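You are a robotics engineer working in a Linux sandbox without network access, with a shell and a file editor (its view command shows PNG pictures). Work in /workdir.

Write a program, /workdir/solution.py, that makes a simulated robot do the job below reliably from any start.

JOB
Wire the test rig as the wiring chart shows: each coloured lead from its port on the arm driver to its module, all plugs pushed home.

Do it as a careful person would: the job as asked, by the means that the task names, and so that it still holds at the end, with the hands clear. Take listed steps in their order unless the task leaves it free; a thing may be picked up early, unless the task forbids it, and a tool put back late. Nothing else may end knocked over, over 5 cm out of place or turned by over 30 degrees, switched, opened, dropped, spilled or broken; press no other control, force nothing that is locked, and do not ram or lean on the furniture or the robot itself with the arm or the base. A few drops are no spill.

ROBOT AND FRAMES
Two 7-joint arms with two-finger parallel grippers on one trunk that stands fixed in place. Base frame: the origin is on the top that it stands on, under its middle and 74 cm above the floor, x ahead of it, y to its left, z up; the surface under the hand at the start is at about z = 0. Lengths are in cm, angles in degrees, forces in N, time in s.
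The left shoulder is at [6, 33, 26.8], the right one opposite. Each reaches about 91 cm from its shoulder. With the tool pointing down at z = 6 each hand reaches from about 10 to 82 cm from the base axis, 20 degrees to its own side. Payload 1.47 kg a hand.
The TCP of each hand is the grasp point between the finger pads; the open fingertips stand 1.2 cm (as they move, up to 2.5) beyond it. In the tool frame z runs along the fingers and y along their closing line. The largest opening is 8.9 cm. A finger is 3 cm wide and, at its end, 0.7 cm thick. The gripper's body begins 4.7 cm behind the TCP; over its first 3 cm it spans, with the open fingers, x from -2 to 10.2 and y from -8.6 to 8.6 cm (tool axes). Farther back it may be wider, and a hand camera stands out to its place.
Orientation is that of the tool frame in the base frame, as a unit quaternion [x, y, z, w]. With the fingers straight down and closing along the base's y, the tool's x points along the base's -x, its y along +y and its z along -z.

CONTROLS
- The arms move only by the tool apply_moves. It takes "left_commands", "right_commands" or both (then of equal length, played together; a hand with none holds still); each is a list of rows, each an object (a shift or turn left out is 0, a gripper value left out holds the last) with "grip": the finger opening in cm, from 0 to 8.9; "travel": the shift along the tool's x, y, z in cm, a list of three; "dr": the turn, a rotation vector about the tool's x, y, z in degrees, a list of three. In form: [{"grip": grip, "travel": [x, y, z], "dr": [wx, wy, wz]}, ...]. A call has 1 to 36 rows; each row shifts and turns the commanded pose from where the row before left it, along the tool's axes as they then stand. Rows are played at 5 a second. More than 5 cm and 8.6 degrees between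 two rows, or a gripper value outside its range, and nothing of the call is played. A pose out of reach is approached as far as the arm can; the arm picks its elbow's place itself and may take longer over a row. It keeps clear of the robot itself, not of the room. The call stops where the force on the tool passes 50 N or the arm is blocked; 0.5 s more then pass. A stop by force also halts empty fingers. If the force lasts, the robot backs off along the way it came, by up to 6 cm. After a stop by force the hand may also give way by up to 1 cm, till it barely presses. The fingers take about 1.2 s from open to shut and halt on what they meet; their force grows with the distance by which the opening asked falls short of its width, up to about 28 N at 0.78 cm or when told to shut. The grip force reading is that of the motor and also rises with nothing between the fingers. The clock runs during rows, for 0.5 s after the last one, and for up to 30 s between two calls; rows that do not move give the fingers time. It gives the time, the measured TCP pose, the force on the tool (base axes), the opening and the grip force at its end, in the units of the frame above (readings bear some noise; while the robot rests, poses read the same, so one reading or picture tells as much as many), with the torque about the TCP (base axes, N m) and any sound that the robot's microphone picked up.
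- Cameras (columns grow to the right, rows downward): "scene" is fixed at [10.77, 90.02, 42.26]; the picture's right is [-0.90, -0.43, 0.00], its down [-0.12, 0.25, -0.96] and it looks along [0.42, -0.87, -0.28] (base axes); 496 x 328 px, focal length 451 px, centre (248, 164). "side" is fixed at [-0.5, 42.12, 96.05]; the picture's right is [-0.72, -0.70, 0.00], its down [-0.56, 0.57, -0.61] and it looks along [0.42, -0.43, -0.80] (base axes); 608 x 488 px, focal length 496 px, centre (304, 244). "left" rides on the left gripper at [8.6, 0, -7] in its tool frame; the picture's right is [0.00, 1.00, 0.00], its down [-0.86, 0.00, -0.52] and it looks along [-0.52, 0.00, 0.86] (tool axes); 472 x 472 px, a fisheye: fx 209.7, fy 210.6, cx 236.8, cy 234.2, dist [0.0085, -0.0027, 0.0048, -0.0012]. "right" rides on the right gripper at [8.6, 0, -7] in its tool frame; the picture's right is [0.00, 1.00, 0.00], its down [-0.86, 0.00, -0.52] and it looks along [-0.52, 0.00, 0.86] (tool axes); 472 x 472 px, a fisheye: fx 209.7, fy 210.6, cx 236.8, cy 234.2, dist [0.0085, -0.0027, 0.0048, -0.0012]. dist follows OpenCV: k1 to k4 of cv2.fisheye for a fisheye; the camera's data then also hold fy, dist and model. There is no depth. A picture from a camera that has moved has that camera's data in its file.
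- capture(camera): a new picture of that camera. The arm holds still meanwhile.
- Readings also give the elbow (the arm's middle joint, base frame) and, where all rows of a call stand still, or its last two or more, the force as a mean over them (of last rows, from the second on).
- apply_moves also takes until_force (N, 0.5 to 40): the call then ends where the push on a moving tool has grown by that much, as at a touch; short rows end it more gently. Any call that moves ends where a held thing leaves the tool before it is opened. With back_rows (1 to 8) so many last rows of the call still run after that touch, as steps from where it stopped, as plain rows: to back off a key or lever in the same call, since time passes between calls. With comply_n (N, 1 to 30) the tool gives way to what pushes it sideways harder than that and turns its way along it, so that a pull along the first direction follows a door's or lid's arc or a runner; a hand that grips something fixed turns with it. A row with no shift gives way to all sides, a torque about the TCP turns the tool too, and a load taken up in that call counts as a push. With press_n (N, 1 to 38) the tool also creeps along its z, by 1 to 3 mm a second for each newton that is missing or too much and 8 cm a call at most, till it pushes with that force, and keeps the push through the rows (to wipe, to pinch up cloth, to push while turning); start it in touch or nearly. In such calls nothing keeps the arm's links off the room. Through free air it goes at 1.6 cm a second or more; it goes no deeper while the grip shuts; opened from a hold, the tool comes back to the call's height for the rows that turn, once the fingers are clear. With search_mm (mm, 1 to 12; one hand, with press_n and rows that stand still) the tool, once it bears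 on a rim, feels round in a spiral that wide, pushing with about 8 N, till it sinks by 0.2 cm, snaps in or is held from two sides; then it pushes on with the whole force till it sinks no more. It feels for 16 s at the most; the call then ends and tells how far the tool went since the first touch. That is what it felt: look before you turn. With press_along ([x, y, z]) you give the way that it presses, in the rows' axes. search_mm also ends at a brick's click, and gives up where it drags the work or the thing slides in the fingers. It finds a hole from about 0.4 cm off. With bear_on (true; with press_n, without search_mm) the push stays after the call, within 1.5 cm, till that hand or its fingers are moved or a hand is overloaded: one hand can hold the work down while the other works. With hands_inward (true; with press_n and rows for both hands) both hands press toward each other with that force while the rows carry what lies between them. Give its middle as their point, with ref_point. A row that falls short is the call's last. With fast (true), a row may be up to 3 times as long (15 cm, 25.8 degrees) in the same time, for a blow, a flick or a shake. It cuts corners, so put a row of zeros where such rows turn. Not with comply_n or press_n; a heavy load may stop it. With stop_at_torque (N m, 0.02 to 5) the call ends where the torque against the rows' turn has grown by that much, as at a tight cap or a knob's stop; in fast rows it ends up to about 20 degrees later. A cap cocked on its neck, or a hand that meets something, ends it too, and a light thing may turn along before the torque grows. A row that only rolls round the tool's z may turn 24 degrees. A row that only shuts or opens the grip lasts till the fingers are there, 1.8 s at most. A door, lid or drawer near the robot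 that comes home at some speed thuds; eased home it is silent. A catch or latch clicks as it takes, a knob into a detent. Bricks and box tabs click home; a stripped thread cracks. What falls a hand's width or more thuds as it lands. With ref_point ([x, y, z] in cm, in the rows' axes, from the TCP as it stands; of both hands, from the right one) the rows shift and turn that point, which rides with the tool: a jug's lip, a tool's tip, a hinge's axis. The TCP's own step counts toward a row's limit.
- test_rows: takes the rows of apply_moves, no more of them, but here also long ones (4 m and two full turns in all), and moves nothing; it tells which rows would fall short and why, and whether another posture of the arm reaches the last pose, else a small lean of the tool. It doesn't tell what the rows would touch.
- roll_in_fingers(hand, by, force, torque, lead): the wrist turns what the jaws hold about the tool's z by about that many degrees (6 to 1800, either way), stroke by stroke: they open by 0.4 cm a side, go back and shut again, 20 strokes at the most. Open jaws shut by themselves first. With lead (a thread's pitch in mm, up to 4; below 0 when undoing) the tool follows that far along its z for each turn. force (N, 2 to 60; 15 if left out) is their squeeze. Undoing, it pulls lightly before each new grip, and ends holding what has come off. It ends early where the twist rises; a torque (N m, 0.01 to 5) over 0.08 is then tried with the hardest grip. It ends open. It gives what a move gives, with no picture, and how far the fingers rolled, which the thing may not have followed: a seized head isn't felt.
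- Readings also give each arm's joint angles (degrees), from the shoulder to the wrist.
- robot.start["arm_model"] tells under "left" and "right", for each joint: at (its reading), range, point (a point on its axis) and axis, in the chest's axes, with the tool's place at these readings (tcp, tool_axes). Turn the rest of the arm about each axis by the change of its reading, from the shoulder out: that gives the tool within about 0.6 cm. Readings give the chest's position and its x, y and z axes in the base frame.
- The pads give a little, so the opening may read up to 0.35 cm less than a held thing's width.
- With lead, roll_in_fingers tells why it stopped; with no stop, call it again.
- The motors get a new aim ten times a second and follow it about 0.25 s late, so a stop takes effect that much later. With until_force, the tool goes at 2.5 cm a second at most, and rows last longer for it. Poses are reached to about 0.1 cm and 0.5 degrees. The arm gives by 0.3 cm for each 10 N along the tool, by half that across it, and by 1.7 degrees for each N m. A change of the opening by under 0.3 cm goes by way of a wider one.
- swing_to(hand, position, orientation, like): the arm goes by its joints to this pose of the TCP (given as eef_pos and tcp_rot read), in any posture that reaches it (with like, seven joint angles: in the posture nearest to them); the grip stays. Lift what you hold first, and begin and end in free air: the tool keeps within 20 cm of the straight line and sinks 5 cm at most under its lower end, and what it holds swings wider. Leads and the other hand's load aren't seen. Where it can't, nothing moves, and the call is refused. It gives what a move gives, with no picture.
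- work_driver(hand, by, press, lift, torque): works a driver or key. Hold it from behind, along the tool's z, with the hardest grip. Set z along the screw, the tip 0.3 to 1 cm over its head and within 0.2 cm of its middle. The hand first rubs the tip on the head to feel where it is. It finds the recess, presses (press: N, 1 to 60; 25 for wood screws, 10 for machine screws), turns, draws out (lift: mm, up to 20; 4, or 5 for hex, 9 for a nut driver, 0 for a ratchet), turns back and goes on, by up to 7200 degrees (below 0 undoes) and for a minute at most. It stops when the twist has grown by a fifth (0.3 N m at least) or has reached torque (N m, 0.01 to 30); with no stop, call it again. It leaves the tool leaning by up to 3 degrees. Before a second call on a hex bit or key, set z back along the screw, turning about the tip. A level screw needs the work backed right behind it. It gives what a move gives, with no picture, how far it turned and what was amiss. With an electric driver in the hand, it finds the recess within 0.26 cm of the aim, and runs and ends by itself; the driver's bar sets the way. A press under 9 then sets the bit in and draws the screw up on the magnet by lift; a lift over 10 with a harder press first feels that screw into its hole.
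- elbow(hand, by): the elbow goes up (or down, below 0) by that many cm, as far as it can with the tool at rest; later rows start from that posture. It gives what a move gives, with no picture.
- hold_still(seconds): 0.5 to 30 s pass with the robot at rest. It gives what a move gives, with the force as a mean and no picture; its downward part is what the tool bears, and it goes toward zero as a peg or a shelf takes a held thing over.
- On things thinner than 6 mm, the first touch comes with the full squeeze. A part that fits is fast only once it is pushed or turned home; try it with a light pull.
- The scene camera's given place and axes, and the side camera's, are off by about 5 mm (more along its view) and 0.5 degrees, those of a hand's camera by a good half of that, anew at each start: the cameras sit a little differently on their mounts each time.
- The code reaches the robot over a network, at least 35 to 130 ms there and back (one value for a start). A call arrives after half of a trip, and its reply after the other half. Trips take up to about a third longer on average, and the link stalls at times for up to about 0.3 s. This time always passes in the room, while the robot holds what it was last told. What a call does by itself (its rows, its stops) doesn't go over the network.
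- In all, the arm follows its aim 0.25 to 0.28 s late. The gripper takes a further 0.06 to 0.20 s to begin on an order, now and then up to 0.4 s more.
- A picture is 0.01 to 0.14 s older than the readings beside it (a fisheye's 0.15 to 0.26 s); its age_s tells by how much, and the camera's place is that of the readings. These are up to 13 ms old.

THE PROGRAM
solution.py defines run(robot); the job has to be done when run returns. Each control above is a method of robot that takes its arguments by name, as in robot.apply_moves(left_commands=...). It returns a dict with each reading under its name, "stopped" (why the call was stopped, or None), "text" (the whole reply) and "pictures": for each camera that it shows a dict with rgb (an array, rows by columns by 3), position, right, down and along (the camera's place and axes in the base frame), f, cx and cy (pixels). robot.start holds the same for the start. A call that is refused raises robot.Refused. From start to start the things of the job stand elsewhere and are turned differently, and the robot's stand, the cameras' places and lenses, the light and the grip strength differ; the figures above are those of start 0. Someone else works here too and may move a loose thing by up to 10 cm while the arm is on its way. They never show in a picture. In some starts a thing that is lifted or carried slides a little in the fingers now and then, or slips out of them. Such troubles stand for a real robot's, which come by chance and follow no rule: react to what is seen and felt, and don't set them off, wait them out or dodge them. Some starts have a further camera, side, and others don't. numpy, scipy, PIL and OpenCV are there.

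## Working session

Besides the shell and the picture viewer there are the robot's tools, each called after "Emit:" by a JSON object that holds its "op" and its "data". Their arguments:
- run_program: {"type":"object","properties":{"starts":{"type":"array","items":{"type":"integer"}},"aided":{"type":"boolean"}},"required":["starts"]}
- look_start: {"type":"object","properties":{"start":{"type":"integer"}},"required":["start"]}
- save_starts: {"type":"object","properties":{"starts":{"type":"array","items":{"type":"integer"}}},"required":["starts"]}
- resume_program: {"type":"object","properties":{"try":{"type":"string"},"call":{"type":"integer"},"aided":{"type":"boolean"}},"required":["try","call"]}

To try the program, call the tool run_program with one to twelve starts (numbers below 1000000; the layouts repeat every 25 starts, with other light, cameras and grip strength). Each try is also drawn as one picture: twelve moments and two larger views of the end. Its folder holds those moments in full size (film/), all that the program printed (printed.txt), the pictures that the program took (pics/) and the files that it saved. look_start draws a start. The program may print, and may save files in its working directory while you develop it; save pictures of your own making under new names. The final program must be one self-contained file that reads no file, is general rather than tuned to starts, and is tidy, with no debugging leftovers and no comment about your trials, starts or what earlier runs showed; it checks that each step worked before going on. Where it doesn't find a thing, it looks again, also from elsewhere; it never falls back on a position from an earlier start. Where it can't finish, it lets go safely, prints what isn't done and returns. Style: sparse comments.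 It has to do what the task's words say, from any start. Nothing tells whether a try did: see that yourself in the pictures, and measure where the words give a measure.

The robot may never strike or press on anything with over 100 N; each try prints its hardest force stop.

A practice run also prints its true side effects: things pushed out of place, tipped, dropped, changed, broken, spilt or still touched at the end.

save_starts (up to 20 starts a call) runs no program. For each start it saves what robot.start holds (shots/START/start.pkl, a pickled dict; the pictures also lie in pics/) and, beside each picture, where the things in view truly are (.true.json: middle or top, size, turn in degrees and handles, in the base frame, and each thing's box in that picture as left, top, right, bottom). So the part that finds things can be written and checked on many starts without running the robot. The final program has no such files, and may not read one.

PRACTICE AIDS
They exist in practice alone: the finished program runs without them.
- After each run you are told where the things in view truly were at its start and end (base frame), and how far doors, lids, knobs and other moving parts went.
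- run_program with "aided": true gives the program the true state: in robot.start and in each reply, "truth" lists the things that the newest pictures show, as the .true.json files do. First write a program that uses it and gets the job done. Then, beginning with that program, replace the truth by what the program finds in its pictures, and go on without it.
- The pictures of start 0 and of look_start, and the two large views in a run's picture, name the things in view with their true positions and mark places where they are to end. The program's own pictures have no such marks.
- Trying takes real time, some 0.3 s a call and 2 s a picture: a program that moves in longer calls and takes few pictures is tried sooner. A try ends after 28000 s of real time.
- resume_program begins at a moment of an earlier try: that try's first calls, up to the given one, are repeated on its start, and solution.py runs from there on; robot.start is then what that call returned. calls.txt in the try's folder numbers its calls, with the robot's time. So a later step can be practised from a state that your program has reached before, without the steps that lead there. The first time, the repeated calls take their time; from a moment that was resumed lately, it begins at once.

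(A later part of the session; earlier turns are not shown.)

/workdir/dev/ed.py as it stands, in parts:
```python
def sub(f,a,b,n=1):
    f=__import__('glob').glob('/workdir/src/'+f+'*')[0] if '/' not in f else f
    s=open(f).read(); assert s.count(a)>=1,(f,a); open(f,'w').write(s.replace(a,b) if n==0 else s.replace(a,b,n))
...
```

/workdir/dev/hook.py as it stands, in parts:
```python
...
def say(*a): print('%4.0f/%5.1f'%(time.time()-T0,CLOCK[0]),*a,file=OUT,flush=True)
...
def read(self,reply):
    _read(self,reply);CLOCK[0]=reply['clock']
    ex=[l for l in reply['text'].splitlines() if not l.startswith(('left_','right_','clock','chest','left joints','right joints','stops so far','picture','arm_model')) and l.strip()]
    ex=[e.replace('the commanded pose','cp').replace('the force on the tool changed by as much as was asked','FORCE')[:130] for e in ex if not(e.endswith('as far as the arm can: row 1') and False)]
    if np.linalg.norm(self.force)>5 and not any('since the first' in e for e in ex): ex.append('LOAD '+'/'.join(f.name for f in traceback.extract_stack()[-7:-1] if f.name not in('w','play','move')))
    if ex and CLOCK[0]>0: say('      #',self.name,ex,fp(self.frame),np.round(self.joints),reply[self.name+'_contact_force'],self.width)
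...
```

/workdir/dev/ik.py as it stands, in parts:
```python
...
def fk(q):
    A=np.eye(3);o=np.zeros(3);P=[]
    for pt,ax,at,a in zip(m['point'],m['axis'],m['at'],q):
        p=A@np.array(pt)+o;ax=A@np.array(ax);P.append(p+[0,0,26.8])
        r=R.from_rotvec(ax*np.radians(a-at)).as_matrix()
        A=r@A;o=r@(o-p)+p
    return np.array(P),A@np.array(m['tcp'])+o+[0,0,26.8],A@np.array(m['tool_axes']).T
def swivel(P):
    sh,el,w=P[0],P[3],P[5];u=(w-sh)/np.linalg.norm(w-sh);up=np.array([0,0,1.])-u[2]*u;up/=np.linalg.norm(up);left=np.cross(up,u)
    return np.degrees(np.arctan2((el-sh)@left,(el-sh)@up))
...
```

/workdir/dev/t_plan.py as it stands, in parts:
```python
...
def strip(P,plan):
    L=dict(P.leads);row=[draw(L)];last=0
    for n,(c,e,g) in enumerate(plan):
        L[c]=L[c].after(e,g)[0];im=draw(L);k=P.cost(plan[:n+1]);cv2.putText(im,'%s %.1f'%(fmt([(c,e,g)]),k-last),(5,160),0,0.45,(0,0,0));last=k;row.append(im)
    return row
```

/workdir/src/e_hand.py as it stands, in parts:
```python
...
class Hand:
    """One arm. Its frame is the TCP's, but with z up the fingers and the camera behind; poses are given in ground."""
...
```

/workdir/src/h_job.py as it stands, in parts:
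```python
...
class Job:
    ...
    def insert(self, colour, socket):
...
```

```bash
cd /workdir; python3 - <<'E'
import glob,re,numpy as np,sys
sys.path.insert(0,'dev')
from ik import fk,swivel
rows=[]
for f in sorted(glob.glob('runs/0[23][0-5]*/log.txt')+glob.glob('runs/02[68]*/log.txt')):
    last=None
    for l in open(f):
        m=re.search(r'(check_hold|take|press) (\w+) hand \((\S+) (\S+) (\S+) y(\S+) p(\S+)\) \[([^\]]*)\]',l)
        if not m: continue
        q=[float(x) for x in m[8].split()]
        if m[1]=='press' and last: rows.append((last[0][5],f[5:17],float(m[4]),last[1],last[0],q,last[2]))
        last=(q,float(m[7]),m[1])
rows.sort(key=lambda r:r[0])
print(len(rows),np.percentile([r[0] for r in rows],[1,5,10,25,50]))
for r in rows[:45]: print(r[1],'y %.0f pitch %.0f'%r[2:4],np.array(r[4]).astype(int),np.array(r[5]).astype(int),'sw %.0f'%swivel(fk(r[4])[0]),r[6])
print(sum(r[4][6]<-165 for r in rows),sum(r[4][6]<-160 for r in rows))
E
```

```text
724 [14. 30. 30. 31. 34.]
030_start487 y 24 pitch 19 [   4  -15   -9  175  -28    1 -157] [  15  -11  -17  168  -21    6 -163] sw 2 check_hold
022_start311 y 2 pitch -24 [-40 -23  94 159  29   7  29] [-52 -22 100 154  25  10  27] sw -23 check_hold
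030_start496 y 24 pitch 17 [  44   -9  -58  163  -31    7 -164] [  81   -6  -90  154  -15   14 -175] sw 8 check_hold
030_start493 y 2 pitch -24 [-22 -27  86 164  33   8  34] [-31 -25  88 160  28  11  32] sw -27 check_hold
035_start605 y 24 pitch 15 [  15  -16  -19  172  -26    8 -159] [  23  -12  -24  166  -17   14 -166] sw 5 check_hold
021_start310 y 24 pitch 15 [   9  -19  -10  173  -16   11 -166] [  18  -13  -18  166  -15   14 -167] sw 3 check_hold
028_start455 y 25 pitch 15 [  17  -18  -22  172  -30   11 -156] [  25  -13  -27  166  -21   14 -163] sw 7 check_hold
022_start311 y 16 pitch 15 [  38  -14  -25  167  -42   14 -127] [  43   -9  -29  162  -31   16 -138] sw 6 check_hold
026_start415 y 2 pitch 15 [  30    1   -4  153  -29   14 -126] [  27    5   -1  147  -15   19 -140] sw -0 check_hold
021_start305 y 24 pitch 15 [  36  -21  -46  170  -53   15 -141] [  45  -16  -52  165  -42   16 -148] sw 15 check_hold
022_start312 y 2 pitch 24 [ 39  -2  -1 155 -64  16 -82] [ 38   1  -2 152 -56  17 -92] sw 0 check_hold
024_start340 y 2 pitch 15 [  12    1   15  152  -26   16 -128] [  10    5   16  146  -21   19 -136] sw 0 check_hold
035_start615 y 2 pitch 15 [  30    0   -3  152  -27   16 -127] [  27    4   -1  147  -17   18 -139] sw -0 check_hold
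022_start345 y 2 pitch 15 [  19   -1   19  154  -32   17 -112] [  18    2   18  149  -26   20 -120] sw -0 check_hold
024_start321 y -2 pitch 15 [  56    5  -22  147  -24   17 -124] [  51    9  -18  142  -13   20 -136] sw -2 check_hold
024_start337 y 25 pitch 6 [  11  -13  -10  165   -6   21 -173] [  13   -7  -11  158   -3   25 -176] sw 2 check_hold
026_start413 y -2 pitch 15 [  23   -2   27  154  -30   21 -103] [  20    2   26  150  -27   21 -110] sw -1 check_hold
022_start343 y -2 pitch 12 [  52   -1   -4  152  -25   22 -109] [  50    2   -4  148  -19   24 -118] sw 0 check_hold
026_start418 y -2 pitch 13 [  47    0    1  152  -26   22 -108] [  45    3    1  147  -20   24 -116] sw -0 check_hold
030_start493 y -2 pitch 12 [  49    0   -1  151  -22   22 -112] [  47    3   -1  146  -18   25 -119] sw -0 check_hold
034_start537 y 25 pitch 7 [  38  -15  -41  164  -27   22 -158] [  45  -10  -46  158  -15   25 -167] sw 10 check_hold
022_start312 y -7 pitch 15 [  57    9   -8  140  -27   23 -107] [  53   12   -7  135  -22   26 -114] sw -1 check_hold
024_start319 y -7 pitch 15 [  52    9   -3  140  -29   24 -106] [  48   12   -1  135  -22   26 -114] sw -0 check_hold
030_start487 y -7 pitch 15 [  38    9   10  140  -32   24 -103] [  35   13   11  135  -28   28 -110] sw 2 check_hold
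034_start522 y 16 pitch 5 [  32   -4  -32  154   -4   24 -176] [ 111  -12 -111  143  -21   34 -163] sw 2 check_hold
034_start508 y -7 pitch 13 [  48   10    0  138  -23   25 -112] [  44   13    2  134  -17   28 -121] sw -0 check_hold
034_start512 y 25 pitch 5 [  40  -15  -43  163  -25   25 -160] [  46   -9  -46  157  -15   27 -166] sw 10 check_hold
022_start343 y 2 pitch 5 [  47   -4   -5  155   -8   26 -131] [  46    0   -7  149   -1   29 -141] sw 0 check_hold
030_start495 y -2 pitch 9 [  21    6   22  143  -19   26 -121] [  20   10   21  138  -19   29 -124] sw 2 check_hold
034_start519 y 24 pitch 6 [  46  -18  -50  163  -32   26 -154] [  58  -10  -59  155  -16   30 -167] sw 14 check_hold
026_start409 y 15 pitch 0 [  18   -5    0  156    0   29 -162] [  18    0   -1  148    2   35 -165] sw -0 check_hold
026_start413 y 16 pitch 0 [  19  -15    3  165    1   29 -159] [  19   -9    0  158    3   33 -164] sw -1 check_hold
020_start320 y 16 pitch -0 [  19   -6    0  156    0   30 -162] [  18   -1   -1  149    1   35 -164] sw -0 check_hold
020_start320 y 25 pitch 0 [  10  -10   -8  160   -2   30 -175] [  22   -4  -20  152   -2   34 -176] sw 1 check_hold
021_start301 y 16 pitch 0 [   8   -7   10  156    3   30 -164] [   7   -1   10  149    0   35 -163] sw -1 check_hold
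021_start305 y 15 pitch 0 [   4   -6   15  156    2   30 -163] [   3   -1   14  149    1   34 -164] sw -2 check_hold
021_start310 y 15 pitch 0 [   5   -7   13  156    3   30 -164] [   4   -1   12  148    2   35 -166] sw -2 check_hold
022_start308 y 24 pitch -0 [  18   -9  -16  158   -6   30 -173] [  53   -3  -52  149   -3   37 -175] sw 2 check_hold
022_start312 y 16 pitch 0 [  30   -3  -12  152   -1   30 -161] [  30   -2  -12  151   -1   32 -162] sw 1 take
022_start313 y 2 pitch 0 [  31   -2   11  151    0   30 -139] [  29    2    9  146    1   35 -143] sw -0 check_hold
022_start343 y 15 pitch 0 [  18  -16    3  165    2   30 -160] [  18   -9    2  159    1   33 -161] sw -1 check_hold
022_start343 y 7 pitch 0 [  52   -8  -18  157   -5   30 -141] [  52   -3  -20  151    2   34 -150] sw 2 check_hold
023_start312 y 25 pitch -0 [   8   -9   -5  159   -2   30 -176] [  19   -4  -17  152   -2   34 -176] sw 1 check_hold
024_start317 y 15 pitch -0 [  49   -7  -32  156   -7   30 -157] [  49    0  -33  149    1   34 -165] sw 4 check_hold
024_start317 y 24 pitch 0 [  28  -10  -27  159  -10   30 -170] [  34   -4  -32  152   -2   34 -176] sw 5 check_hold
77 131
```

```bash
cd /workdir && ls && cat mk.sh && wc -l src/* && cat src/e_hand.py
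```

```text
dev
final_v1.py
mk.sh
pics
runs
shots
solution.py
src
src_old
src_old2
src_old3
src_old4
src_old5
src_old6
src_old7
start0
v
#!/bin/bash
cd /workdir
if [ "$1" = final ]; then cat src/[a-y]_*.py > solution.py; else cat src/[a-y]_*.py dev/hook.py > solution.py; fi
python3 -c "NOLOG=1;exec(open('solution.py').read())" && wc -l solution.py
  156 src/a_core.py
   86 src/b_rig.py
   68 src/b_zchart.py
   91 src/c_plug.py
  222 src/d_bench.py
  129 src/e_hand.py
   87 src/f_grasp.py
  218 src/g_plan.py
  383 src/h_job.py
 1440 total


FLIP = np.diag([-1., 1., -1.])
TIPS = 2.47  # how far the nearly shut fingertips stand beyond the TCP
WIDE, OVER = 8.9, 12.  # the largest opening, and the height of the empty hand's way
ELBOW_UP, ELBOW_OUT = [30, -17, 0, 128, 0, 70, -148], [-20, 30, 70, 145, -35, 45, -160]


class Hand:
    """One arm. Its frame is the TCP's, but with z up the fingers and the camera behind; poses are given in ground."""

    def __init__(self, robot, name):
        self.robot, self.name = robot, name
        self.side = 1 if name == 'left' else -1
        self.shoulder = np.array([6, 33 * self.side, 26.8])
        self.ground, self.mount = Frame(), np.zeros(6)
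        self.sounds = []
        self.read(robot.start)

    def read(self, reply):
        axes = Rot.from_quat(reply[self.name + '_tcp_rot']).as_matrix() @ FLIP
        self.frame = self.ground.inv() * Frame(reply[self.name + '_eef_pos'], axes)
        self.width, self.joints = reply[self.name + '_width'], reply[self.name + '_joint angles']
        self.sounds += [line for line in reply['text'].splitlines() if line.startswith('heard')]
        self.force = np.array(reply[self.name + '_contact_force']) @ self.ground.A
        self.stopped = reply['stopped']

    def heard(self, sound):
        """How many such sounds there were since the last time of asking."""
        count = len(self.sounds)
        self.sounds = [line for line in self.sounds if sound not in line]
        return count - len(self.sounds)

    def wrist(self, frame):
        """The wrist's distance from the shoulder, and the yaw counted on from where the last joint's range begins."""
        wrist = (self.ground * frame).out([0, 0, 25]) - self.shoulder
        heading = np.degrees(np.arctan2(wrist[1], wrist[0])) - self.ground.yaw
        twist = wrap((frame.yaw - heading) * self.side - 135) + 135
        return np.linalg.norm(wrist), twist, heading + twist * self.side

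    def reaches(self, frame):
        distance, twist, _ = self.wrist(frame)
        return (20.7 if twist > 4 else 25.5) < distance < 69.5 and -36 < twist < 300

    def rows(self, frames, step):
        rows, frame = [], self.frame
        for goal in frames:
            last = np.array([*frame.o, frame.yaw, frame.pitch])
            change = np.array([*(goal.o - frame.o), wrap(goal.yaw - frame.yaw), goal.pitch - frame.pitch])
            n = int(np.ceil(max(np.linalg.norm(change[:3]) / step, np.hypot(*change[3:]) / 7, 1e-6)))
            for k in range(1, n + 1):
                to = posed(*(last + change * k / n))
                d = frame.inv() * to
                rows.append({'travel': (FLIP @ d.o).tolist(),
                             'dr': (FLIP @ Rot.from_matrix(d.A).as_rotvec(degrees=True)).tolist()})
                frame = to
        return rows

    def play(self, rows, **options):
        """An elbow that is swung aside near the shoulder is raised on the way, or the first joint would run to its end."""
        while rows:
            cramped = self.joints[1] < -10 and self.joints[2] < -45 and 'press_n' not in options
            now, rows = (rows[:4], rows[4:]) if cramped else (rows[:24], rows[24:])
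            self.read(self.robot.apply_moves(**{self.name + '_commands': now}, **options))
            if self.stopped:
                break
            if cramped and rows:
                self.raise_elbow()

    def raise_elbow(self):
        self.read(self.robot.elbow(hand=self.name, by=20))

    def near(self, frame, within):
        turned = Rot.from_matrix(frame.A.T @ self.frame.A).magnitude()
        return np.linalg.norm(frame.o - self.frame.o) < within and np.degrees(turned) < 0.7 + 4 * within

    def move(self, *frames, step=4.5, grip=None, within=0.6, **options):
        """Go through the frames; tells whether the hand got to the last one."""
        rows = self.rows(frames, step)
        if grip is not None:
            rows[0]['grip'] = grip
        self.play(rows, **options)
        for _ in range(2):
            if not self.stopped and not self.near(frames[-1], within):
                if abs(self.joints[2]) > 45 and not self.near(frames[-1], 0.6):
                    self.raise_elbow()
                self.play(self.rows(frames[-1:], step), **options)
        return not self.stopped and self.near(frames[-1], max(within, 0.3))

    def at_height(self, z):
        return self.frame + max(z - self.frame.o[2], 0) * UP

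    def travel(self, goal, height=0., **options):
        """Take the empty hand to goal by way of the given height, turning the way that the wrist allows."""
        height = max(height, goal.o[2], self.frame.o[2])
        wound = self.side * (self.joints[6] + 160)
        yaw = (wound + wrap(self.frame.yaw - wound) + self.wrist(goal)[2]) / 2
        midway = posed(*(self.frame.o + goal.o)[:2] / 2, height, yaw, (self.frame.pitch + goal.pitch) / 2)
        return self.move(self.at_height(height), midway, goal + (height - goal.o[2]) * UP, goal, **options)

    def swing(self, goal, posture):
        """Go high above goal by the joints, into about that posture."""
        self.move(self.at_height(24))
        goal = self.ground * goal + (25 - goal.o[2]) * UP
        try:
            self.read(self.robot.swing_to(hand=self.name, position=goal.o.tolist(), like=posture,
                                          orientation=Rot.from_matrix(goal.A @ FLIP).as_quat().tolist()))
        except self.robot.Refused:
            self.raise_elbow()

    def straighten(self):
        """Regain the elbow-up posture, which the arm leaves where its last joint is at an end, and unwind that joint."""
        if abs(self.joints[2]) > 35 or self.joints[6] > 100:
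            self.swing(self.ground.inv() * flat(38, 12 * self.side, 0), ELBOW_UP)

    def hover(self, goal, opening):
        """Travel to a place over the work; the elbow goes out where the last joint can't turn far enough."""
        if self.wrist(goal)[1] < 4:
            self.swing(goal, ELBOW_OUT)
        else:
            self.straighten()
        return self.travel(goal, OVER, grip=opening)

    def grip(self, opening):
        self.play([{'grip': opening}])

    def look(self):
        self.read(self.robot.hold_still(seconds=0.5))
        return View(self.robot.capture(camera=self.name)['pictures'][self.name], self.mount, self.width, self.ground)
```

```bash
cd /workdir && cat src/h_job.py
```

```text
# Hand poses (x, y, z, yaw, pitch) to look from: first in the base frame for the left hand, then in the rig's frame.
SEARCH = [(38, 12, 27), (38, 2, 27), (44, 20, 27), (33, -10, 27), (32, 14, 30), (50, 5, 30), (42, -18, 27)]
SOCKET_VIEWS = [(-2.5, 20, 13, 10, 25), (-7, 8, 10, 40, 0), (-7, -4, 10, -30, 0), (-2.5, -20, 13, 0, 25)]
CHART_VIEWS = [(1, -10, 25, 0, 60), (1, 0, 25, 0, 60), (-3, -16, 24, -5, 65), (3, 6, 28, 10, 55)]
BENCH_VIEWS = [(-13, -20, 17, 38, 9), (5, -6, 16, -10, -22), (-14, 3, 16, -5, -5), (2, 31, 16, 35, -30)]
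MORE_VIEWS = [(-11, 22, 16, 15, -10), (0, 10, 16, 20, -20), (-2, -20, 16, 0, -20)]
CARRY = 8.5  # the height of a carried plug
MOVES = 80


class Stuck(Exception):
    pass


def mirrored(hand, x, y, z, yaw=0., pitch=0.):
    return posed(x, y * hand.side, z, yaw * hand.side, pitch)


def look_from(hand, frame):
    hand.straighten()
    hand.travel(frame, grip=WIDE)
    return hand.look()


def withdraw(hand):
    hand.straighten()
    hand.travel(hand.ground.inv() * mirrored(hand, 36, 46, 32, 30))


def locate_rig(hand):
    """The rig's rough pose in the base frame, once two views agree on it."""
    found = []
    for pose in SEARCH:
        rig, score = find_rig(look_from(hand, mirrored(hand, *pose)))
        if score > 0.45:
            if any(np.linalg.norm(rig.o - other.o) < 2 and abs(rig.yaw - other.yaw) < 4 for other in found):
                return rig
            found.append(rig)
    raise Stuck('the rig was not found')


def set_up(robot):
    """Find the rig and give the hand on its side, calibrated on the sockets, with the views taken for that."""
    hand, idle = Hand(robot, 'left'), Hand(robot, 'right')
    withdraw(idle)
    rig = locate_rig(hand)
    if rig.o[1] < -2:
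        withdraw(hand)
        hand = idle
    views = []
    for shift in (0, 2, -2):
        views += [look_from(hand, rig * (mirrored(hand, *pose) + [-abs(shift) / 2, shift, 0])) for pose in SOCKET_VIEWS]
        for reach in (1.4, 0.6, 0.3):
            rig, agreeing = adjust(rig, views, hand.mount, reach)
        if agreeing >= 10:
            hand.ground, hand.frame = rig, rig.inv() * hand.frame
            for view in views:
                view.given = rig.inv() * view.given
            return hand, views
    raise Stuck('the sockets were not found')


def read_wiring(hand, views):
    for pose in CHART_VIEWS:
        hand.move(hand.at_height(20))
        chart = look_from(hand, mirrored(hand, *pose))
        if wiring := read_chart(chart, views):
            return wiring
        views = views + [look_from(hand, posed(-1, y + pose[1] / 4, 14, 0, 30)) for y in (20, -20)]
    raise Stuck('the chart could not be read')


def as_lead(plugs, wire, before):
    """A lead from what was seen of it, with its ends in the same order as before."""
    def shift(plugs):
        return sum(np.linalg.norm(a.middle - b.middle) for a, b in zip(plugs, before.plugs))
    if before and shift(plugs[::-1]) < shift(plugs):
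        plugs, wire = plugs[::-1], wire[::-1]
    return Lead(plugs, wire)


class Job:
    def __init__(self, hand, wiring):
        self.hand, self.wiring = hand, wiring
        self.leads, self.plan, self.view_shift = {}, [], np.zeros(3)
        self.tries, self.misses, self.tugs = Counter(), Counter(), defaultdict(list)  # for each plug
        self.seated = {}  # the colour in each socket where a plug was felt to go home
        self.least_depth = defaultdict(lambda: -0.12)  # a plug seen farther out than this is pushed again
        self.held, self.thickness = None, 0.  # the plug's pose in the hand, and the opening on it

    def survey(self):
        """Look at the leads; where something is missing, from more places, and from others the next time."""
        hand, views = self.hand, []
        for poses in (BENCH_VIEWS, MORE_VIEWS):
            frames = [mirrored(hand, *pose) + self.view_shift for pose in poses]
            frames.sort(key=lambda f: f.o[1], reverse=bool(hand.frame.o[1] > 0))
            views += [look_from(hand, frame) for frame in frames]
            bench = Bench(views, self.seated)
            if bench.complete:
                break
        self.view_shift = np.random.uniform([-1, -4, 0], [2, 4, 5]) * (not bench.complete)
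        self.leads = {c: as_lead(bench.plugs[c], wire, self.leads.get(c)) for c, wire in bench.wires.items()}
        depths = {(p.socket, c): p.pose.o[0] for c, plugs in bench.plugs.items() for p in plugs}
        still = {s: c for s, c in self.seated.items() if depths.get((s, c), -9) > self.least_depth[s]}
        self.seated = {} if hand.heard('pop') > len(self.seated) - len(still) else still
        for socket, colour in self.seated.items():
            self.least_depth[socket] = max(self.least_depth[socket], min(depths[socket, colour], 0.04) - 0.11)

    def undone(self):
        return [c for c, sockets in self.wiring.items() if any(self.seated.get(s) != c for s in sockets)]

    def work(self):
        searches = 0
        for _ in range(MOVES):
            self.survey()
            if not self.undone():
                return
            planner = Planner(self.hand, self.leads, self.wiring, self.seated, self.tries)
            self.plan = planner.improve(self.plan, 1 if self.plan else 6)
            searches = 0 if self.plan else searches + 1
            if searches > 5:
                raise Stuck('a lead was not found')
            while self.plan:
                colour, end, goal = self.plan[0]
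                at_goal = self.leads[colour].plugs[end].socket == goal
                self.tries[colour, end] += 1
                if not (self.push_home(colour, end) if at_goal else self.carry_out(colour, end, goal)):
                    break
                self.plan.pop(0)
                if not at_goal:
                    break

    def carry_out(self, colour, end, goal):
        """After a missed grasp the plug is first taken elsewhere by its front, then by its wire."""
        lead, misses = self.leads[colour], self.misses[colour, end]
        plug, other = lead.plugs[end], lead.plugs[1 - end]
        ways = self.ways(colour, end, goal, FRONT_GRASPS if misses >= 1 else GRASPS + FRONT_GRASPS)
        if plug.socket is None and (not ways or misses >= 2):
            self.tug(colour, end)
            self.misses[colour, end] = 0
            return False
        grasp, to = ways[0] if ways else (GRASPS[0], goal)
        if not self.take(colour, end, grasp):
            return False
        if grasp in GRASPS:
            self.back_out(plug, obstacles(self.leads, colour, end))
        moved = lead.after(end, to)[0]
        target = moved.plugs[end]
        passing = [other.pose + [-2, 0, 7]] if lead.flips(end, target.pose.o[1]) and abs(other.pose.yaw) < 30 else []
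        pull = min(3 + 4 * self.tries[colour, end], 20)
        if target.socket is None:
            done = self.carry(passing, target.pose + UP, pull)
        else:
            done = self.carry(passing, target.pose + [-2.5, 0, 0], pull) and self.insert(colour, to)
        self.put_down(plug.pose)
        if done:
            self.leads[colour] = moved
        return done and (to == goal or isinstance(goal, tuple))

    def ways(self, colour, end, goal, grasps):
        """Grasps that have room at the plug, each with the goal, or with a free spot near it if it can't serve there."""
        hand, lead, balls = self.hand, self.leads[colour], obstacles(self.leads, colour, end)
        plug, target, tries = lead.plugs[end], lead.after(end, goal)[0].plugs[end], self.tries[colour, end]

        def serves(grasp, goal):
            here, there = (grasp_frame(p.pose, grasp) for p in (plug, lead.after(end, goal)[0].plugs[end]))
            return feasible(hand, there) and abs(hand.wrist(there)[2] - hand.wrist(here)[2]) < 175

        def trouble(spot):
            moved, strain = lead.after(end, spot)
            return (strain + awkwardness(hand, moved.plugs[end]) + crowding(moved.plugs[end], balls) @ LAYING
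                    + np.linalg.norm(target.pose.o[:2] - spot) / 12 + 0.2 * tries * np.random.rand())

        ways = ways_in(hand, plug, grasps, balls)
        grasps = sorted(ways, key=lambda g: grasps.index(g) + 6.5 * bool(ways[g]) + 0.5 * tries * np.random.rand())
        for goal in [goal] + sorted(SPOTS, key=trouble):
            if serving := [(g, goal) for g in grasps if serves(g, goal)]:
                return serving
        return []

    def come_down(self, frame, opening, way):
        """Bring the open fingers to frame, till they touch something."""
        hand = self.hand
        if way:
            hand.grip(0)
            hand.move(way[0] + 4 * UP, within=0.1)
            hand.move(way[0], step=1, until_force=3)
            hand.move(way[1], step=0.7, until_force=6, within=0.15)
            hand.grip(opening)
        else:
            hand.move(frame * Frame(2.2 * UP), grip=opening, within=0.15)
        hand.move(frame, step=0.4, until_force=3.5, within=0.3)

    def take(self, colour, end, grasp):
        """Come down on a plug, with a last look on the way, and shut the fingers on it."""
        hand, plug = self.hand, self.leads[colour].plugs[end]
        lying = plug.middle[2] < 1.02 and abs(plug.pose.pitch) < 4
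        pose = flat(*plug.pose.o[:2], plug.pose.yaw, HALF) if lying else posed(*plug.pose.o, plug.pose.yaw, plug.pose.pitch)
        self.misses[colour, end] += 0.5
        if not hand.hover(grasp_frame(pose, grasp) * Frame(5.5 * UP), 3.2):
            return False
        seen, overlap = fit_plug([hand.look()], colour, pose, (0.3, 0.3, 0, 5, 0, 0))
        if not overlap or overlap[0] < 0.7 or np.linalg.norm(seen.o - pose.o) > 1:
            return False
        self.misses[colour, end] += 0.5
        frame, opening = grasp_frame(seen, grasp), opening_for(grasp)
        self.come_down(frame, opening, way_in(hand, frame, opening, Plug(seen).top, obstacles(self.leads, colour, end)))
        if hand.near(frame, 0.4):
            if grasp in PIN_GRASPS:
                hand.move(frame + -0.7 * seen.A[:, 0], step=0.4, within=0.15)
            hand.grip(0)
            if abs(hand.width - (2 * WIRE if grasp in PIN_GRASPS else 2 * HALF)) < 0.25:
                held = hand.frame.inv() * seen
                self.held, self.thickness = posed(held.o[0], 0, held.o[2], 180 * grasp[3], held.pitch), hand.width
                self.misses[colour, end] = 0
                return True
        self.let_go(opening)
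        return False

    def back_out(self, plug, balls):
        """Draw the held plug out of its socket, or from under what lies over its front unless that pulls a wire taut."""
        hand, start, loose = self.hand, self.hand.frame, plug.socket is None
        near = plug.pose.into(balls[balls[:, 2] > 0.55, :3])
        clear = start + -3 * plug.pose.A[:, 0] + 0.3 * UP * loose
        if (not loose or (abs(near[:, :2] + [0.7, 0]) < [2.8, 2.2]).all(1).any()) and feasible(hand, clear):
            if not hand.move(clear, step=0.3, until_force=2.5 if loose else 35):
                hand.move(start + 0.3 * UP * loose)

    def holding(self):
        if self.hand.width < 0.7 * self.thickness:
            self.held = None
        return self.held is not None

    def holding_at(self, pose):
        """The hand's frame that puts the held plug at this pose."""
        return pose * self.held.inv()

    def carry(self, passing, target, pull):
        """Lift the plug and bring it to target; it goes over its partner side by side, so that the wire rolls over."""
        hand = self.hand
        start = hand.frame * self.held
        lifted, over = (Frame([min(p.o[0], x), p.o[1], CARRY], p.A) for p, x in ((start, -1.5), (target, -4)))
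        passing = [p for p in passing if feasible(hand, self.holding_at(p))]
        return hand.move(*map(self.holding_at, [lifted, *passing, over, target]), until_force=pull) and self.holding()

    def check_hold(self, colour):
        """See whether the plug still sits well in the fingers, and how far along."""
        hand = self.hand
        pose, overlap = fit_plug([hand.look()], colour, hand.frame * self.held, (0.3, 0, 0, 0, 0, 0), (9, 6, 3), held=True)
        if not self.holding() or not overlap or overlap[0] < 0.4:
            return False
        shift = (hand.frame * self.held).into(pose.o)[0] * (overlap[0] > 0.65)
        # From the camera a plug that slid back looks like one that slid down.
        self.held = self.held * Frame([shift, 0, 0] if shift > -0.3 else [shift / 2, 0, shift / 2])
        return True

    def press(self, force, **search):
        along = FLIP @ self.hand.frame.A.T @ [1, 0, 0]
        self.hand.heard('snap')
        self.hand.play([{'grip': 0}] * 4, press_n=force, press_along=along.tolist(), **search)
        return self.hand.heard('snap')

    def insert(self, colour, socket):
        hand, home = self.hand, Frame(socket_at(socket))
        for force, search in ((18, 4), (24, 8)):
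            if not self.check_hold(colour) or not feasible(hand, self.holding_at(home + [-0.35, 0, 0])):
                break
            if not hand.move(self.holding_at(home + [-1.3, 0, 0]), within=0.06) or not self.holding():
                break
            if self.press(force, search_mm=search):
                self.seated[socket] = colour
            elif not self.holding():
                break
            elif not self.check_hold(colour) or (hand.frame * self.held).o[0] < -0.35:
                hand.move(hand.frame + [-2, 0, 0], step=1)
                continue
            self.let_go(back=0.9)
            return True
        return False

    def push_home(self, colour, end):
        """Press a plug that sits in its socket, but isn't known to be home."""
        if not self.take(colour, end, GRASPS[1]):
            return False
        done = self.press(20) or self.holding() and (self.hand.frame * self.held).o[0] > -0.2
        if done:
            socket = self.leads[colour].plugs[end].socket
            self.seated[socket], self.least_depth[socket] = colour, max(self.least_depth[socket] - 0.04, -0.2)
        self.let_go(back=0.9)
        return done

    def put_down(self, *elsewhere):
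        """Lay a plug that is still held on the table, clear of the rig, and leave."""
        hand = self.hand
        if not self.holding():
            return
        for pose in (hand.frame * self.held, *elsewhere):
            spot, now = flat(min(pose.o[0], -5), pose.o[1], pose.yaw, HALF + 0.05), hand.frame * self.held
            if now.o[2] > 2.5:
                hand.move(self.holding_at(spot + (now.o[2] - spot.o[2]) * UP), until_force=5)
            if not self.holding() or hand.move(self.holding_at(spot), step=0.6, until_force=3) or hand.stopped:
                break
        self.let_go()

    def let_go(self, opening=JAWS, back=0.):
        """Open and rise; a wire that pulls at the fingers is given slack, so that it drops off.

        After a press the arm still aims ahead of where it is, so it then goes back first.
        """
        hand, self.held = self.hand, None
        hand.grip(opening)
        hand.move(hand.frame + [-back, 0, 0.2], hand.frame + [-back, 0, 6], within=1.5)
        for _ in range(3):
            slack = hand.frame + 3 * unit(hand.force * [1, 1, 0])
            if np.linalg.norm(hand.force) > 4.5 and feasible(hand, slack):
                hand.move(slack)

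    def pinches(self, wire, balls):
        """Places to pinch the wire near its start, with their cost, their distance along it and the way in."""
        along = distances(wire)
        for k, flip in itertools.product(np.flatnonzero((along > 2.2)[:-2] & (along < 24)[:-2]), (0, 180)):
            ahead = wire[k - 2] - wire[k + 2]
            frame = posed(*wire[k, :2], TIPS + max(wire[k, 2] - 0.7, 0) - 0.15, np.degrees(np.arctan2(ahead[1], ahead[0])) + flip)
            if feasible(self.hand, frame):
                way = way_in(self.hand, frame, PINCH, wire[max(k - 3, 0):k + 4, 2].max() + 0.4, balls[balls[:, 2] > 0.4])
                lying = max(0.3 - finger_gap(frame, PINCH, balls[balls[:, 2] <= 0.4]), 0)
                cost = 0.2 * along[k] + 4 * lying + (6 if way is None else 0.6 * bool(way)) + 0.4 * np.random.rand()
                yield cost + abs(self.hand.wrist(frame)[1] - 50) / 200, along[k], frame, way

    def tug(self, colour, end):
        """Pull a plug that the fingers can't get at to a free place, by its wire; each time harder and by another part."""
        hand, lead, earlier = self.hand, self.leads[colour], self.tugs[colour, end]
        plug, other, around = lead.plugs[end], lead.plugs[1 - end], obstacles(self.leads, colour, end, 20)
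        _, along, frame, way = min(self.pinches(lead.wire[::1 - 2 * end], around), default=[0, 0, None, None],
                                   key=lambda p: p[0] + sum(abs(p[1] - e) < 2 for e in earlier))
        if frame is None:
            return
        earlier.append(along)
        slack, reach = np.clip((along - 3) / 6, 0, 1), np.linalg.norm((plug.pose.o - frame.o)[:2])

        def trouble(there):
            return (awkwardness(hand, there) + crowding(there, around) @ TAKING + abs(there.pose.yaw) / 60
                    + max(there.pose.o[0] + 3.5, 0) + 0.15 * max(-10 - there.pose.o[0], 0)
                    + max(abs(there.middle[1]) - RIG_HALF, 0) + max(np.linalg.norm(there.middle - other.middle) - 29, 0))

        def cost(to):
            line = (plug.pose.o - to.o) * [1, 1, 0]
            towed = flat(*(to.o + reach * unit(line))[:2], np.degrees(np.arctan2(line[1], line[0])), HALF)
            towed = towed if np.linalg.norm(line) > reach else plug.pose
            return ((1 - slack) * trouble(Plug(to * frame.inv() * plug.pose)) + slack * trouble(Plug(towed))
                    + 9 * (not feasible(hand, to)) + 0.1 * abs(np.linalg.norm(to.o - frame.o) - 4)
                    + 2 * max(-finger_gap(to + (frame.o - to.o) / 2 + UP, 0.4, around), 0))
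        turns = (0, np.clip(-plug.pose.yaw, -60, 60))
        to = min((posed(*frame.o + [dx, dy, 0], frame.yaw + by) for dx in range(-12, 7, 2) for dy in range(-10, 11, 2)
                  for by in turns), key=cost)
        if hand.hover(frame + 6 * UP, PINCH):
            self.come_down(frame, PINCH, way)
            hand.move(hand.frame + 0.08 * UP)
            hand.grip(0)
            if hand.width > 0.2:
                hand.move(hand.frame + UP)
                hand.move(to + 1.2 * UP, step=1, until_force=min(2 + 3 * len(earlier), 14))
                hand.move(hand.frame + -0.7 * UP, until_force=3)
        self.let_go(PINCH)


def run(robot):
    job = None
    try:
        hand, views = set_up(robot)
        job = Job(hand, read_wiring(hand, views))
        job.work()
    except (Stuck, robot.Refused, ValueError, IndexError, cv2.error) as error:
        print('Stopped:', error)
    if job is None:
        print('Not done: no lead is plugged in.')
        return
    print(f'Not done: {", ".join(job.undone())}.' if job.undone() else 'All leads are plugged in as the chart shows.')
    with suppress(robot.Refused):
        job.put_down()
        job.hand.travel(mirrored(job.hand, -12, 8, 26), grip=WIDE)
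```

```bash
cd /workdir && cat dev/hook.py dev/x4.py dev/elbows.py dev/ed.py dev/sum.sh; ls runs | tail -30
```

```text
import pickle,time,sys,traceback
np.set_printoptions(precision=2,suppress=True,linewidth=200)
LOG=[];T0=time.time();CLOCK=[0];SURV=[];LIMIT=2000
OUT=open('log.txt','w') if 'NOLOG' not in globals() else None
def say(*a): print('%4.0f/%5.1f'%(time.time()-T0,CLOCK[0]),*a,file=OUT,flush=True)
def fp(f): return '(%.2f %.2f %.2f y%.0f p%.1f)'%(*f.o,f.yaw,f.pitch)
def _look(self):
    self.read(self.robot.hold_still(seconds=0.5))
    r=self.robot.capture(camera=self.name)
    tags=[f.name for f in traceback.extract_stack()[-5:-1]]
    LOG.append(dict(pic=r['pictures'][self.name],width=self.width,frame=(self.frame.o,self.frame.A),ground=(self.ground.o,self.ground.A),tags=tags,truth=r.get('truth'),mount=self.mount.copy(),clock=CLOCK[0]))
    if CLOCK[0]>LIMIT: raise Stuck('debug time limit')
    v=View(r['pictures'][self.name],self.mount,self.width,self.ground);v.n=len(LOG)-1
    return v
Hand.look=_look
_read=Hand.read
def read(self,reply):
    _read(self,reply);CLOCK[0]=reply['clock']
    ex=[l for l in reply['text'].splitlines() if not l.startswith(('left_','right_','clock','chest','left joints','right joints','stops so far','picture','arm_model')) and l.strip()]
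    ex=[e.replace('the commanded pose','cp').replace('the force on the tool changed by as much as was asked','FORCE')[:130] for e in ex if not(e.endswith('as far as the arm can: row 1') and False)]
    if np.linalg.norm(self.force)>5 and not any('since the first' in e for e in ex): ex.append('LOAD '+'/'.join(f.name for f in traceback.extract_stack()[-7:-1] if f.name not in('w','play','move')))
    if ex and CLOCK[0]>0: say('      #',self.name,ex,fp(self.frame),np.round(self.joints),reply[self.name+'_contact_force'],self.width)
Hand.read=read
def trace(owner,name,fmt=lambda r,*a,**k:repr(r)):
    g=globals() if owner is None else None
    f=g[name] if g else getattr(owner,name)
    def w(*a,**k):
        r=f(*a,**k)
        t=fmt(r,*a,**k)
        if t: say(name,t)
        return r
    if g: g[name]=w
    else: setattr(owner,name,w)
def fmtplan(plan): return ' '.join('%s%d>%s'%(c[0],e,str(g).replace(' ','')) for c,e,g in plan)
trace(None,'find_rig',lambda r,*a:fp(r[0])+' %.2f'%r[1])
trace(None,'adjust',lambda r,*a:fp(r[0])+' %d %s'%(r[1],a[2]) if a[3]<0.5 else '')
trace(None,'read_chart')
def _fit(r,views,colour,guess,spread,*a,**k):
    if sys._getframe(2).f_code.co_name in('take','check_hold'): return '  #%d %s d=%s'%(views[0].n,fp(r[0]),fp(guess.inv()*r[0]))+str(np.array(r[1]))
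trace(None,'fit_plug',_fit)
def _bench(r,b,views,seated):
    SURV.append(([v.n for v in views],dict(seated)))
    return 'S%d %s'%(len(SURV)-1,b.complete)+''.join('\n        %-6s'%c+' | '.join('%s %s q%.2f'%(p.socket,fp(p.pose),p.quality) for p in b.plugs[c])+' L=%.1f'%span(b.wires[c]) for c in b.wires)
trace(Bench,'__init__',_bench)
trace(Planner,'improve',lambda r,s,*a:'%.1f (%.1f) %s'%(s.cost(r),s.cost(r[:1]),fmtplan(r)))
trace(Job,'ways',lambda r,*a:str(r[:2]))
for n in('take','carry','check_hold','press','insert','push_home','tug'):
    trace(Job,n,lambda r,s,*a,**k:'%s hand %s %s w=%.2f %s'%(r,fp(s.hand.frame),np.round(s.hand.joints).astype(int),s.hand.width,'plug '+fp(s.hand.frame*s.held) if s.held else ''))
trace(Job,'carry_out',lambda r,s,*a:'===== %s %s'%(a,r))
trace(Hand,'move',lambda r,s,*a,**k:'' if r or s.stopped else 'SHORT want %s got %s %s'%(fp(a[-1]),fp(s.frame),np.round(s.joints)))
_st=Hand.straighten
def straighten(self):
    j=self.joints;_st(self)
    if j is not self.joints: say('straighten',np.round(j),np.round(self.joints))
Hand.straighten=straighten
_run=run
def run(robot):
    try: _run(robot)
    except Exception: traceback.print_exc(file=sys.stdout)
    finally: pickle.dump(dict(log=LOG,surveys=SURV),open('log.pkl','wb'))
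trace(Hand,'grip',lambda r,s,o:'   -> %.2f at %s'%(s.width,fp(s.frame)) if o==0 and s.width>0.1 and abs(s.width-1.6)>0.06 else '')

LIMIT=1e9
def _run(robot):
    hand=Hand(robot,'left');hand.ground=flat(47.5,12,0);hand.read(robot.start)
    job=Job(hand,{})
    F=hand.frame;print('start',fp(F),hand.joints)
    for n,by in enumerate((-4,0,-4,0,-2,0,-7,0,-4,0)):
        hand.move(F+[-1.2,0,0],step=0.4)
        hand.raise_elbow();j0=np.round(hand.joints);f0=hand.frame;t0=CLOCK[0]
        if by: hand.read(robot.elbow(hand='left',by=by))
        j1=np.round(hand.joints);d=hand.frame.o-f0.o;t1=CLOCK[0]
        ok=hand.move(F,within=0.06);j2=np.round(hand.joints)
        s=job.press(18,search_mm=4)
        print(by,j0,'->',j1,'%.1fs'%(t1-t0),d,ok,j2,'\n     snap',s,np.round(hand.joints),fp(hand.frame),hand.stopped[:75])
        hand.move(hand.frame+[-1.5,0,0],step=0.3)
    job.let_go()
import pickle,glob,re,sys,numpy as np
from scipy.spatial.transform import Rotation as R
s=pickle.load(open('shots/0/start.pkl','rb'))
m=s['arm_model']['left']
def fk(q):
    A=np.eye(3);o=np.zeros(3);P=[]
    for pt,ax,at,a in zip(m['point'],m['axis'],m['at'],q):
        p=A@np.array(pt)+o;ax=A@np.array(ax);P.append(p+[0,0,26.8])
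        r=R.from_rotvec(ax*np.radians(a-at)).as_matrix()
        A=r@A;o=r@(o-p)+p
    return np.array(P)
if __name__=='__main__':
  print(m['range']);print(fk(s['left_joint angles']).round(1),s['left_elbow'])
  res=[]
  for f in sorted(glob.glob('runs/%s*/log.txt'%sys.argv[1])):
    for l in open(f):
        mm=re.search(r'\[\s*((?:-?\d+\.?\s+){6}-?\d+\.?)\s*\]',l)
        if mm and 'straighten' not in l:
            q=[float(x) for x in mm[1].split()]
            P=fk(q);res.append((round(P[3,2],1),f,l[5:10],q,P[3].round(0),P[5].round(0)))
  res.sort(key=lambda r:r[0])
  for r in res[:25]: print(*r)
def sub(f,a,b,n=1):
    f=__import__('glob').glob('/workdir/src/'+f+'*')[0] if '/' not in f else f
    s=open(f).read(); assert s.count(a)>=1,(f,a); open(f,'w').write(s.replace(a,b) if n==0 else s.replace(a,b,n))
def between(f,a,b,new):
    f=__import__('glob').glob('/workdir/src/'+f+'*')[0] if '/' not in f else f
    s=open(f).read(); i=s.index(a); j=s.index(b,i) if b else len(s); open(f,'w').write(s[:i]+new+s[j:])
#!/bin/bash
for d in /workdir/runs/$1*; do echo "## $d $(tail -1 $d/printed.txt)"; python3 - $d/log.txt ${2:-190} <<'P'
import sys,re
line='';W=int(sys.argv[2]);last=''
for l in open(sys.argv[1]):
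    l=l.rstrip();t=l[:10].split('/')[-1].strip();r=l[10:].strip()
    if l.startswith('        ') and '#' not in l[:20]: continue
    m=re.search(r"===== \('(\w)\w+', (\d), (.*)\) (\w+)",l)
    if m:
        line+=' %s%s>%s%s'%(m[1],m[2],m[3].replace(' ',''),'' if m[4]=='True' else '!');continue
    if re.search(r'find_rig|read_chart \{|adjust|fit_plug|check_hold True|take True|carry True|press 1|insert True|__init__ S\d+ True|heard: snap|ways \[\(\(1.95, 0, -0.3, 0\)|straighten|improve',l):
        if 'improve' in l and not last: last=1;print('  ',r[:W])
        if '__init__' in l: line+=' '+r.split()[1]
        continue
    if line: print('  ',line);line=''
    r=r.replace('left hand out of reach, approached as far as the arm can','OOR').replace("; cp now lies on the row's line, as far along as the tool got",'').replace('stopped in row ','stop').replace(' (left hand)','')
    print(t,re.sub(' +',' ',r)[:W])
print('  ',line,'end',t)
P
done
034_start534
034_start537
034_start545
034_start556
035_start600
035_start601
035_start602
035_start604
035_start605
035_start607
035_start610
035_start611
035_start613
035_start614
035_start615
035_start616
036_start703
036_start706
036_start708
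036_start709
036_start712
036_start717
036_start718
036_start719
036_start720
036_start721
036_start722
036_start724
037_start721
038_start721
```

```bash
cd /workdir && cp -r src src_old8 && python3 - <<'P'
import sys;sys.path.insert(0,'dev')
from ed import *
sub('e','''    def near(self, frame, within):''','''    def bend_wrist(self):
        """The arm presses jerkily when its wrist is nearly straight; a lower elbow bends it."""
        if abs(self.joints[5]) < 20:
            self.read(self.robot.elbow(hand=self.name, by=-4))

    def near(self, frame, within):''')
sub('h','''        for force, search in ((18, 4), (24, 8)):
''','''        for force, search in ((18, 4), (24, 8)):
            hand.bend_wrist()
''')
P
cat >> dev/hook.py <<'P'
_bw=Hand.bend_wrist
def bend_wrist(self):
    j=self.joints;_bw(self)
    if j is not self.joints: say('BEND',np.round(j),np.round(self.joints))
Hand.bend_wrist=bend_wrist
P
./mk.sh; grep -h "press " runs/03[0-5]*/log.txt | python3 -c "
import sys,re
n=0
for l in sys.stdin:
    m=re.search(r'\[\s*((?:-?\d+\.?\s+){6}-?\d+\.?)\s*\]',l)
    if m and abs(float(m[1].split()[5]))<20: print(l.strip()[:160])
"; for f in runs/03[0-5]*/log.txt; do grep -H "press " $f | python3 -c "
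import sys,re
for l in sys.stdin:
    m=re.search(r'\[\s*((?:-?\d+\.?\s+){6}-?\d+\.?)\s*\]',l)
    if m and abs(float(m[1].split()[5]))<20: print(l.split(':')[0])
"; done | uniq -c
```

```text
1514 solution.py
1235/677.9 press 1 hand (-2.30 24.47 6.22 y0 p16.6) [  15  -11  -17  168  -21    6 -163] w=1.61 plug (-0.07 24.46 3.87 y-0 p-2.6)
1256/693.1 press 1 hand (-2.80 2.34 6.46 y180 p-22.5) [-31 -25  88 160  28  11  32] w=1.60 plug (-0.17 2.39 4.00 y0 p-2.3)
904/452.3 press 1 hand (-2.00 24.47 6.19 y1 p12.3) [  81   -6  -90  154  -15   14 -175] w=1.61 plug (0.22 24.46 3.73 y0 p-4.4)
1108/641.3 press 1 hand (-3.02 24.50 6.33 y0 p11.8) [  23  -12  -24  166  -17   14 -166] w=1.60 plug (0.04 24.48 3.99 y-0 p-2.8)
767/461.9 press 1 hand (-2.86 2.32 6.40 y-0 p12.7) [  27    4   -1  147  -17   18 -139] w=1.59 plug (0.07 2.29 4.07 y-0 p-2.1)
      1 runs/030_start487/log.txt
      1 runs/030_start493/log.txt
      1 runs/030_start496/log.txt
      1 runs/035_start605/log.txt
      1 runs/035_start615/log.txt
```

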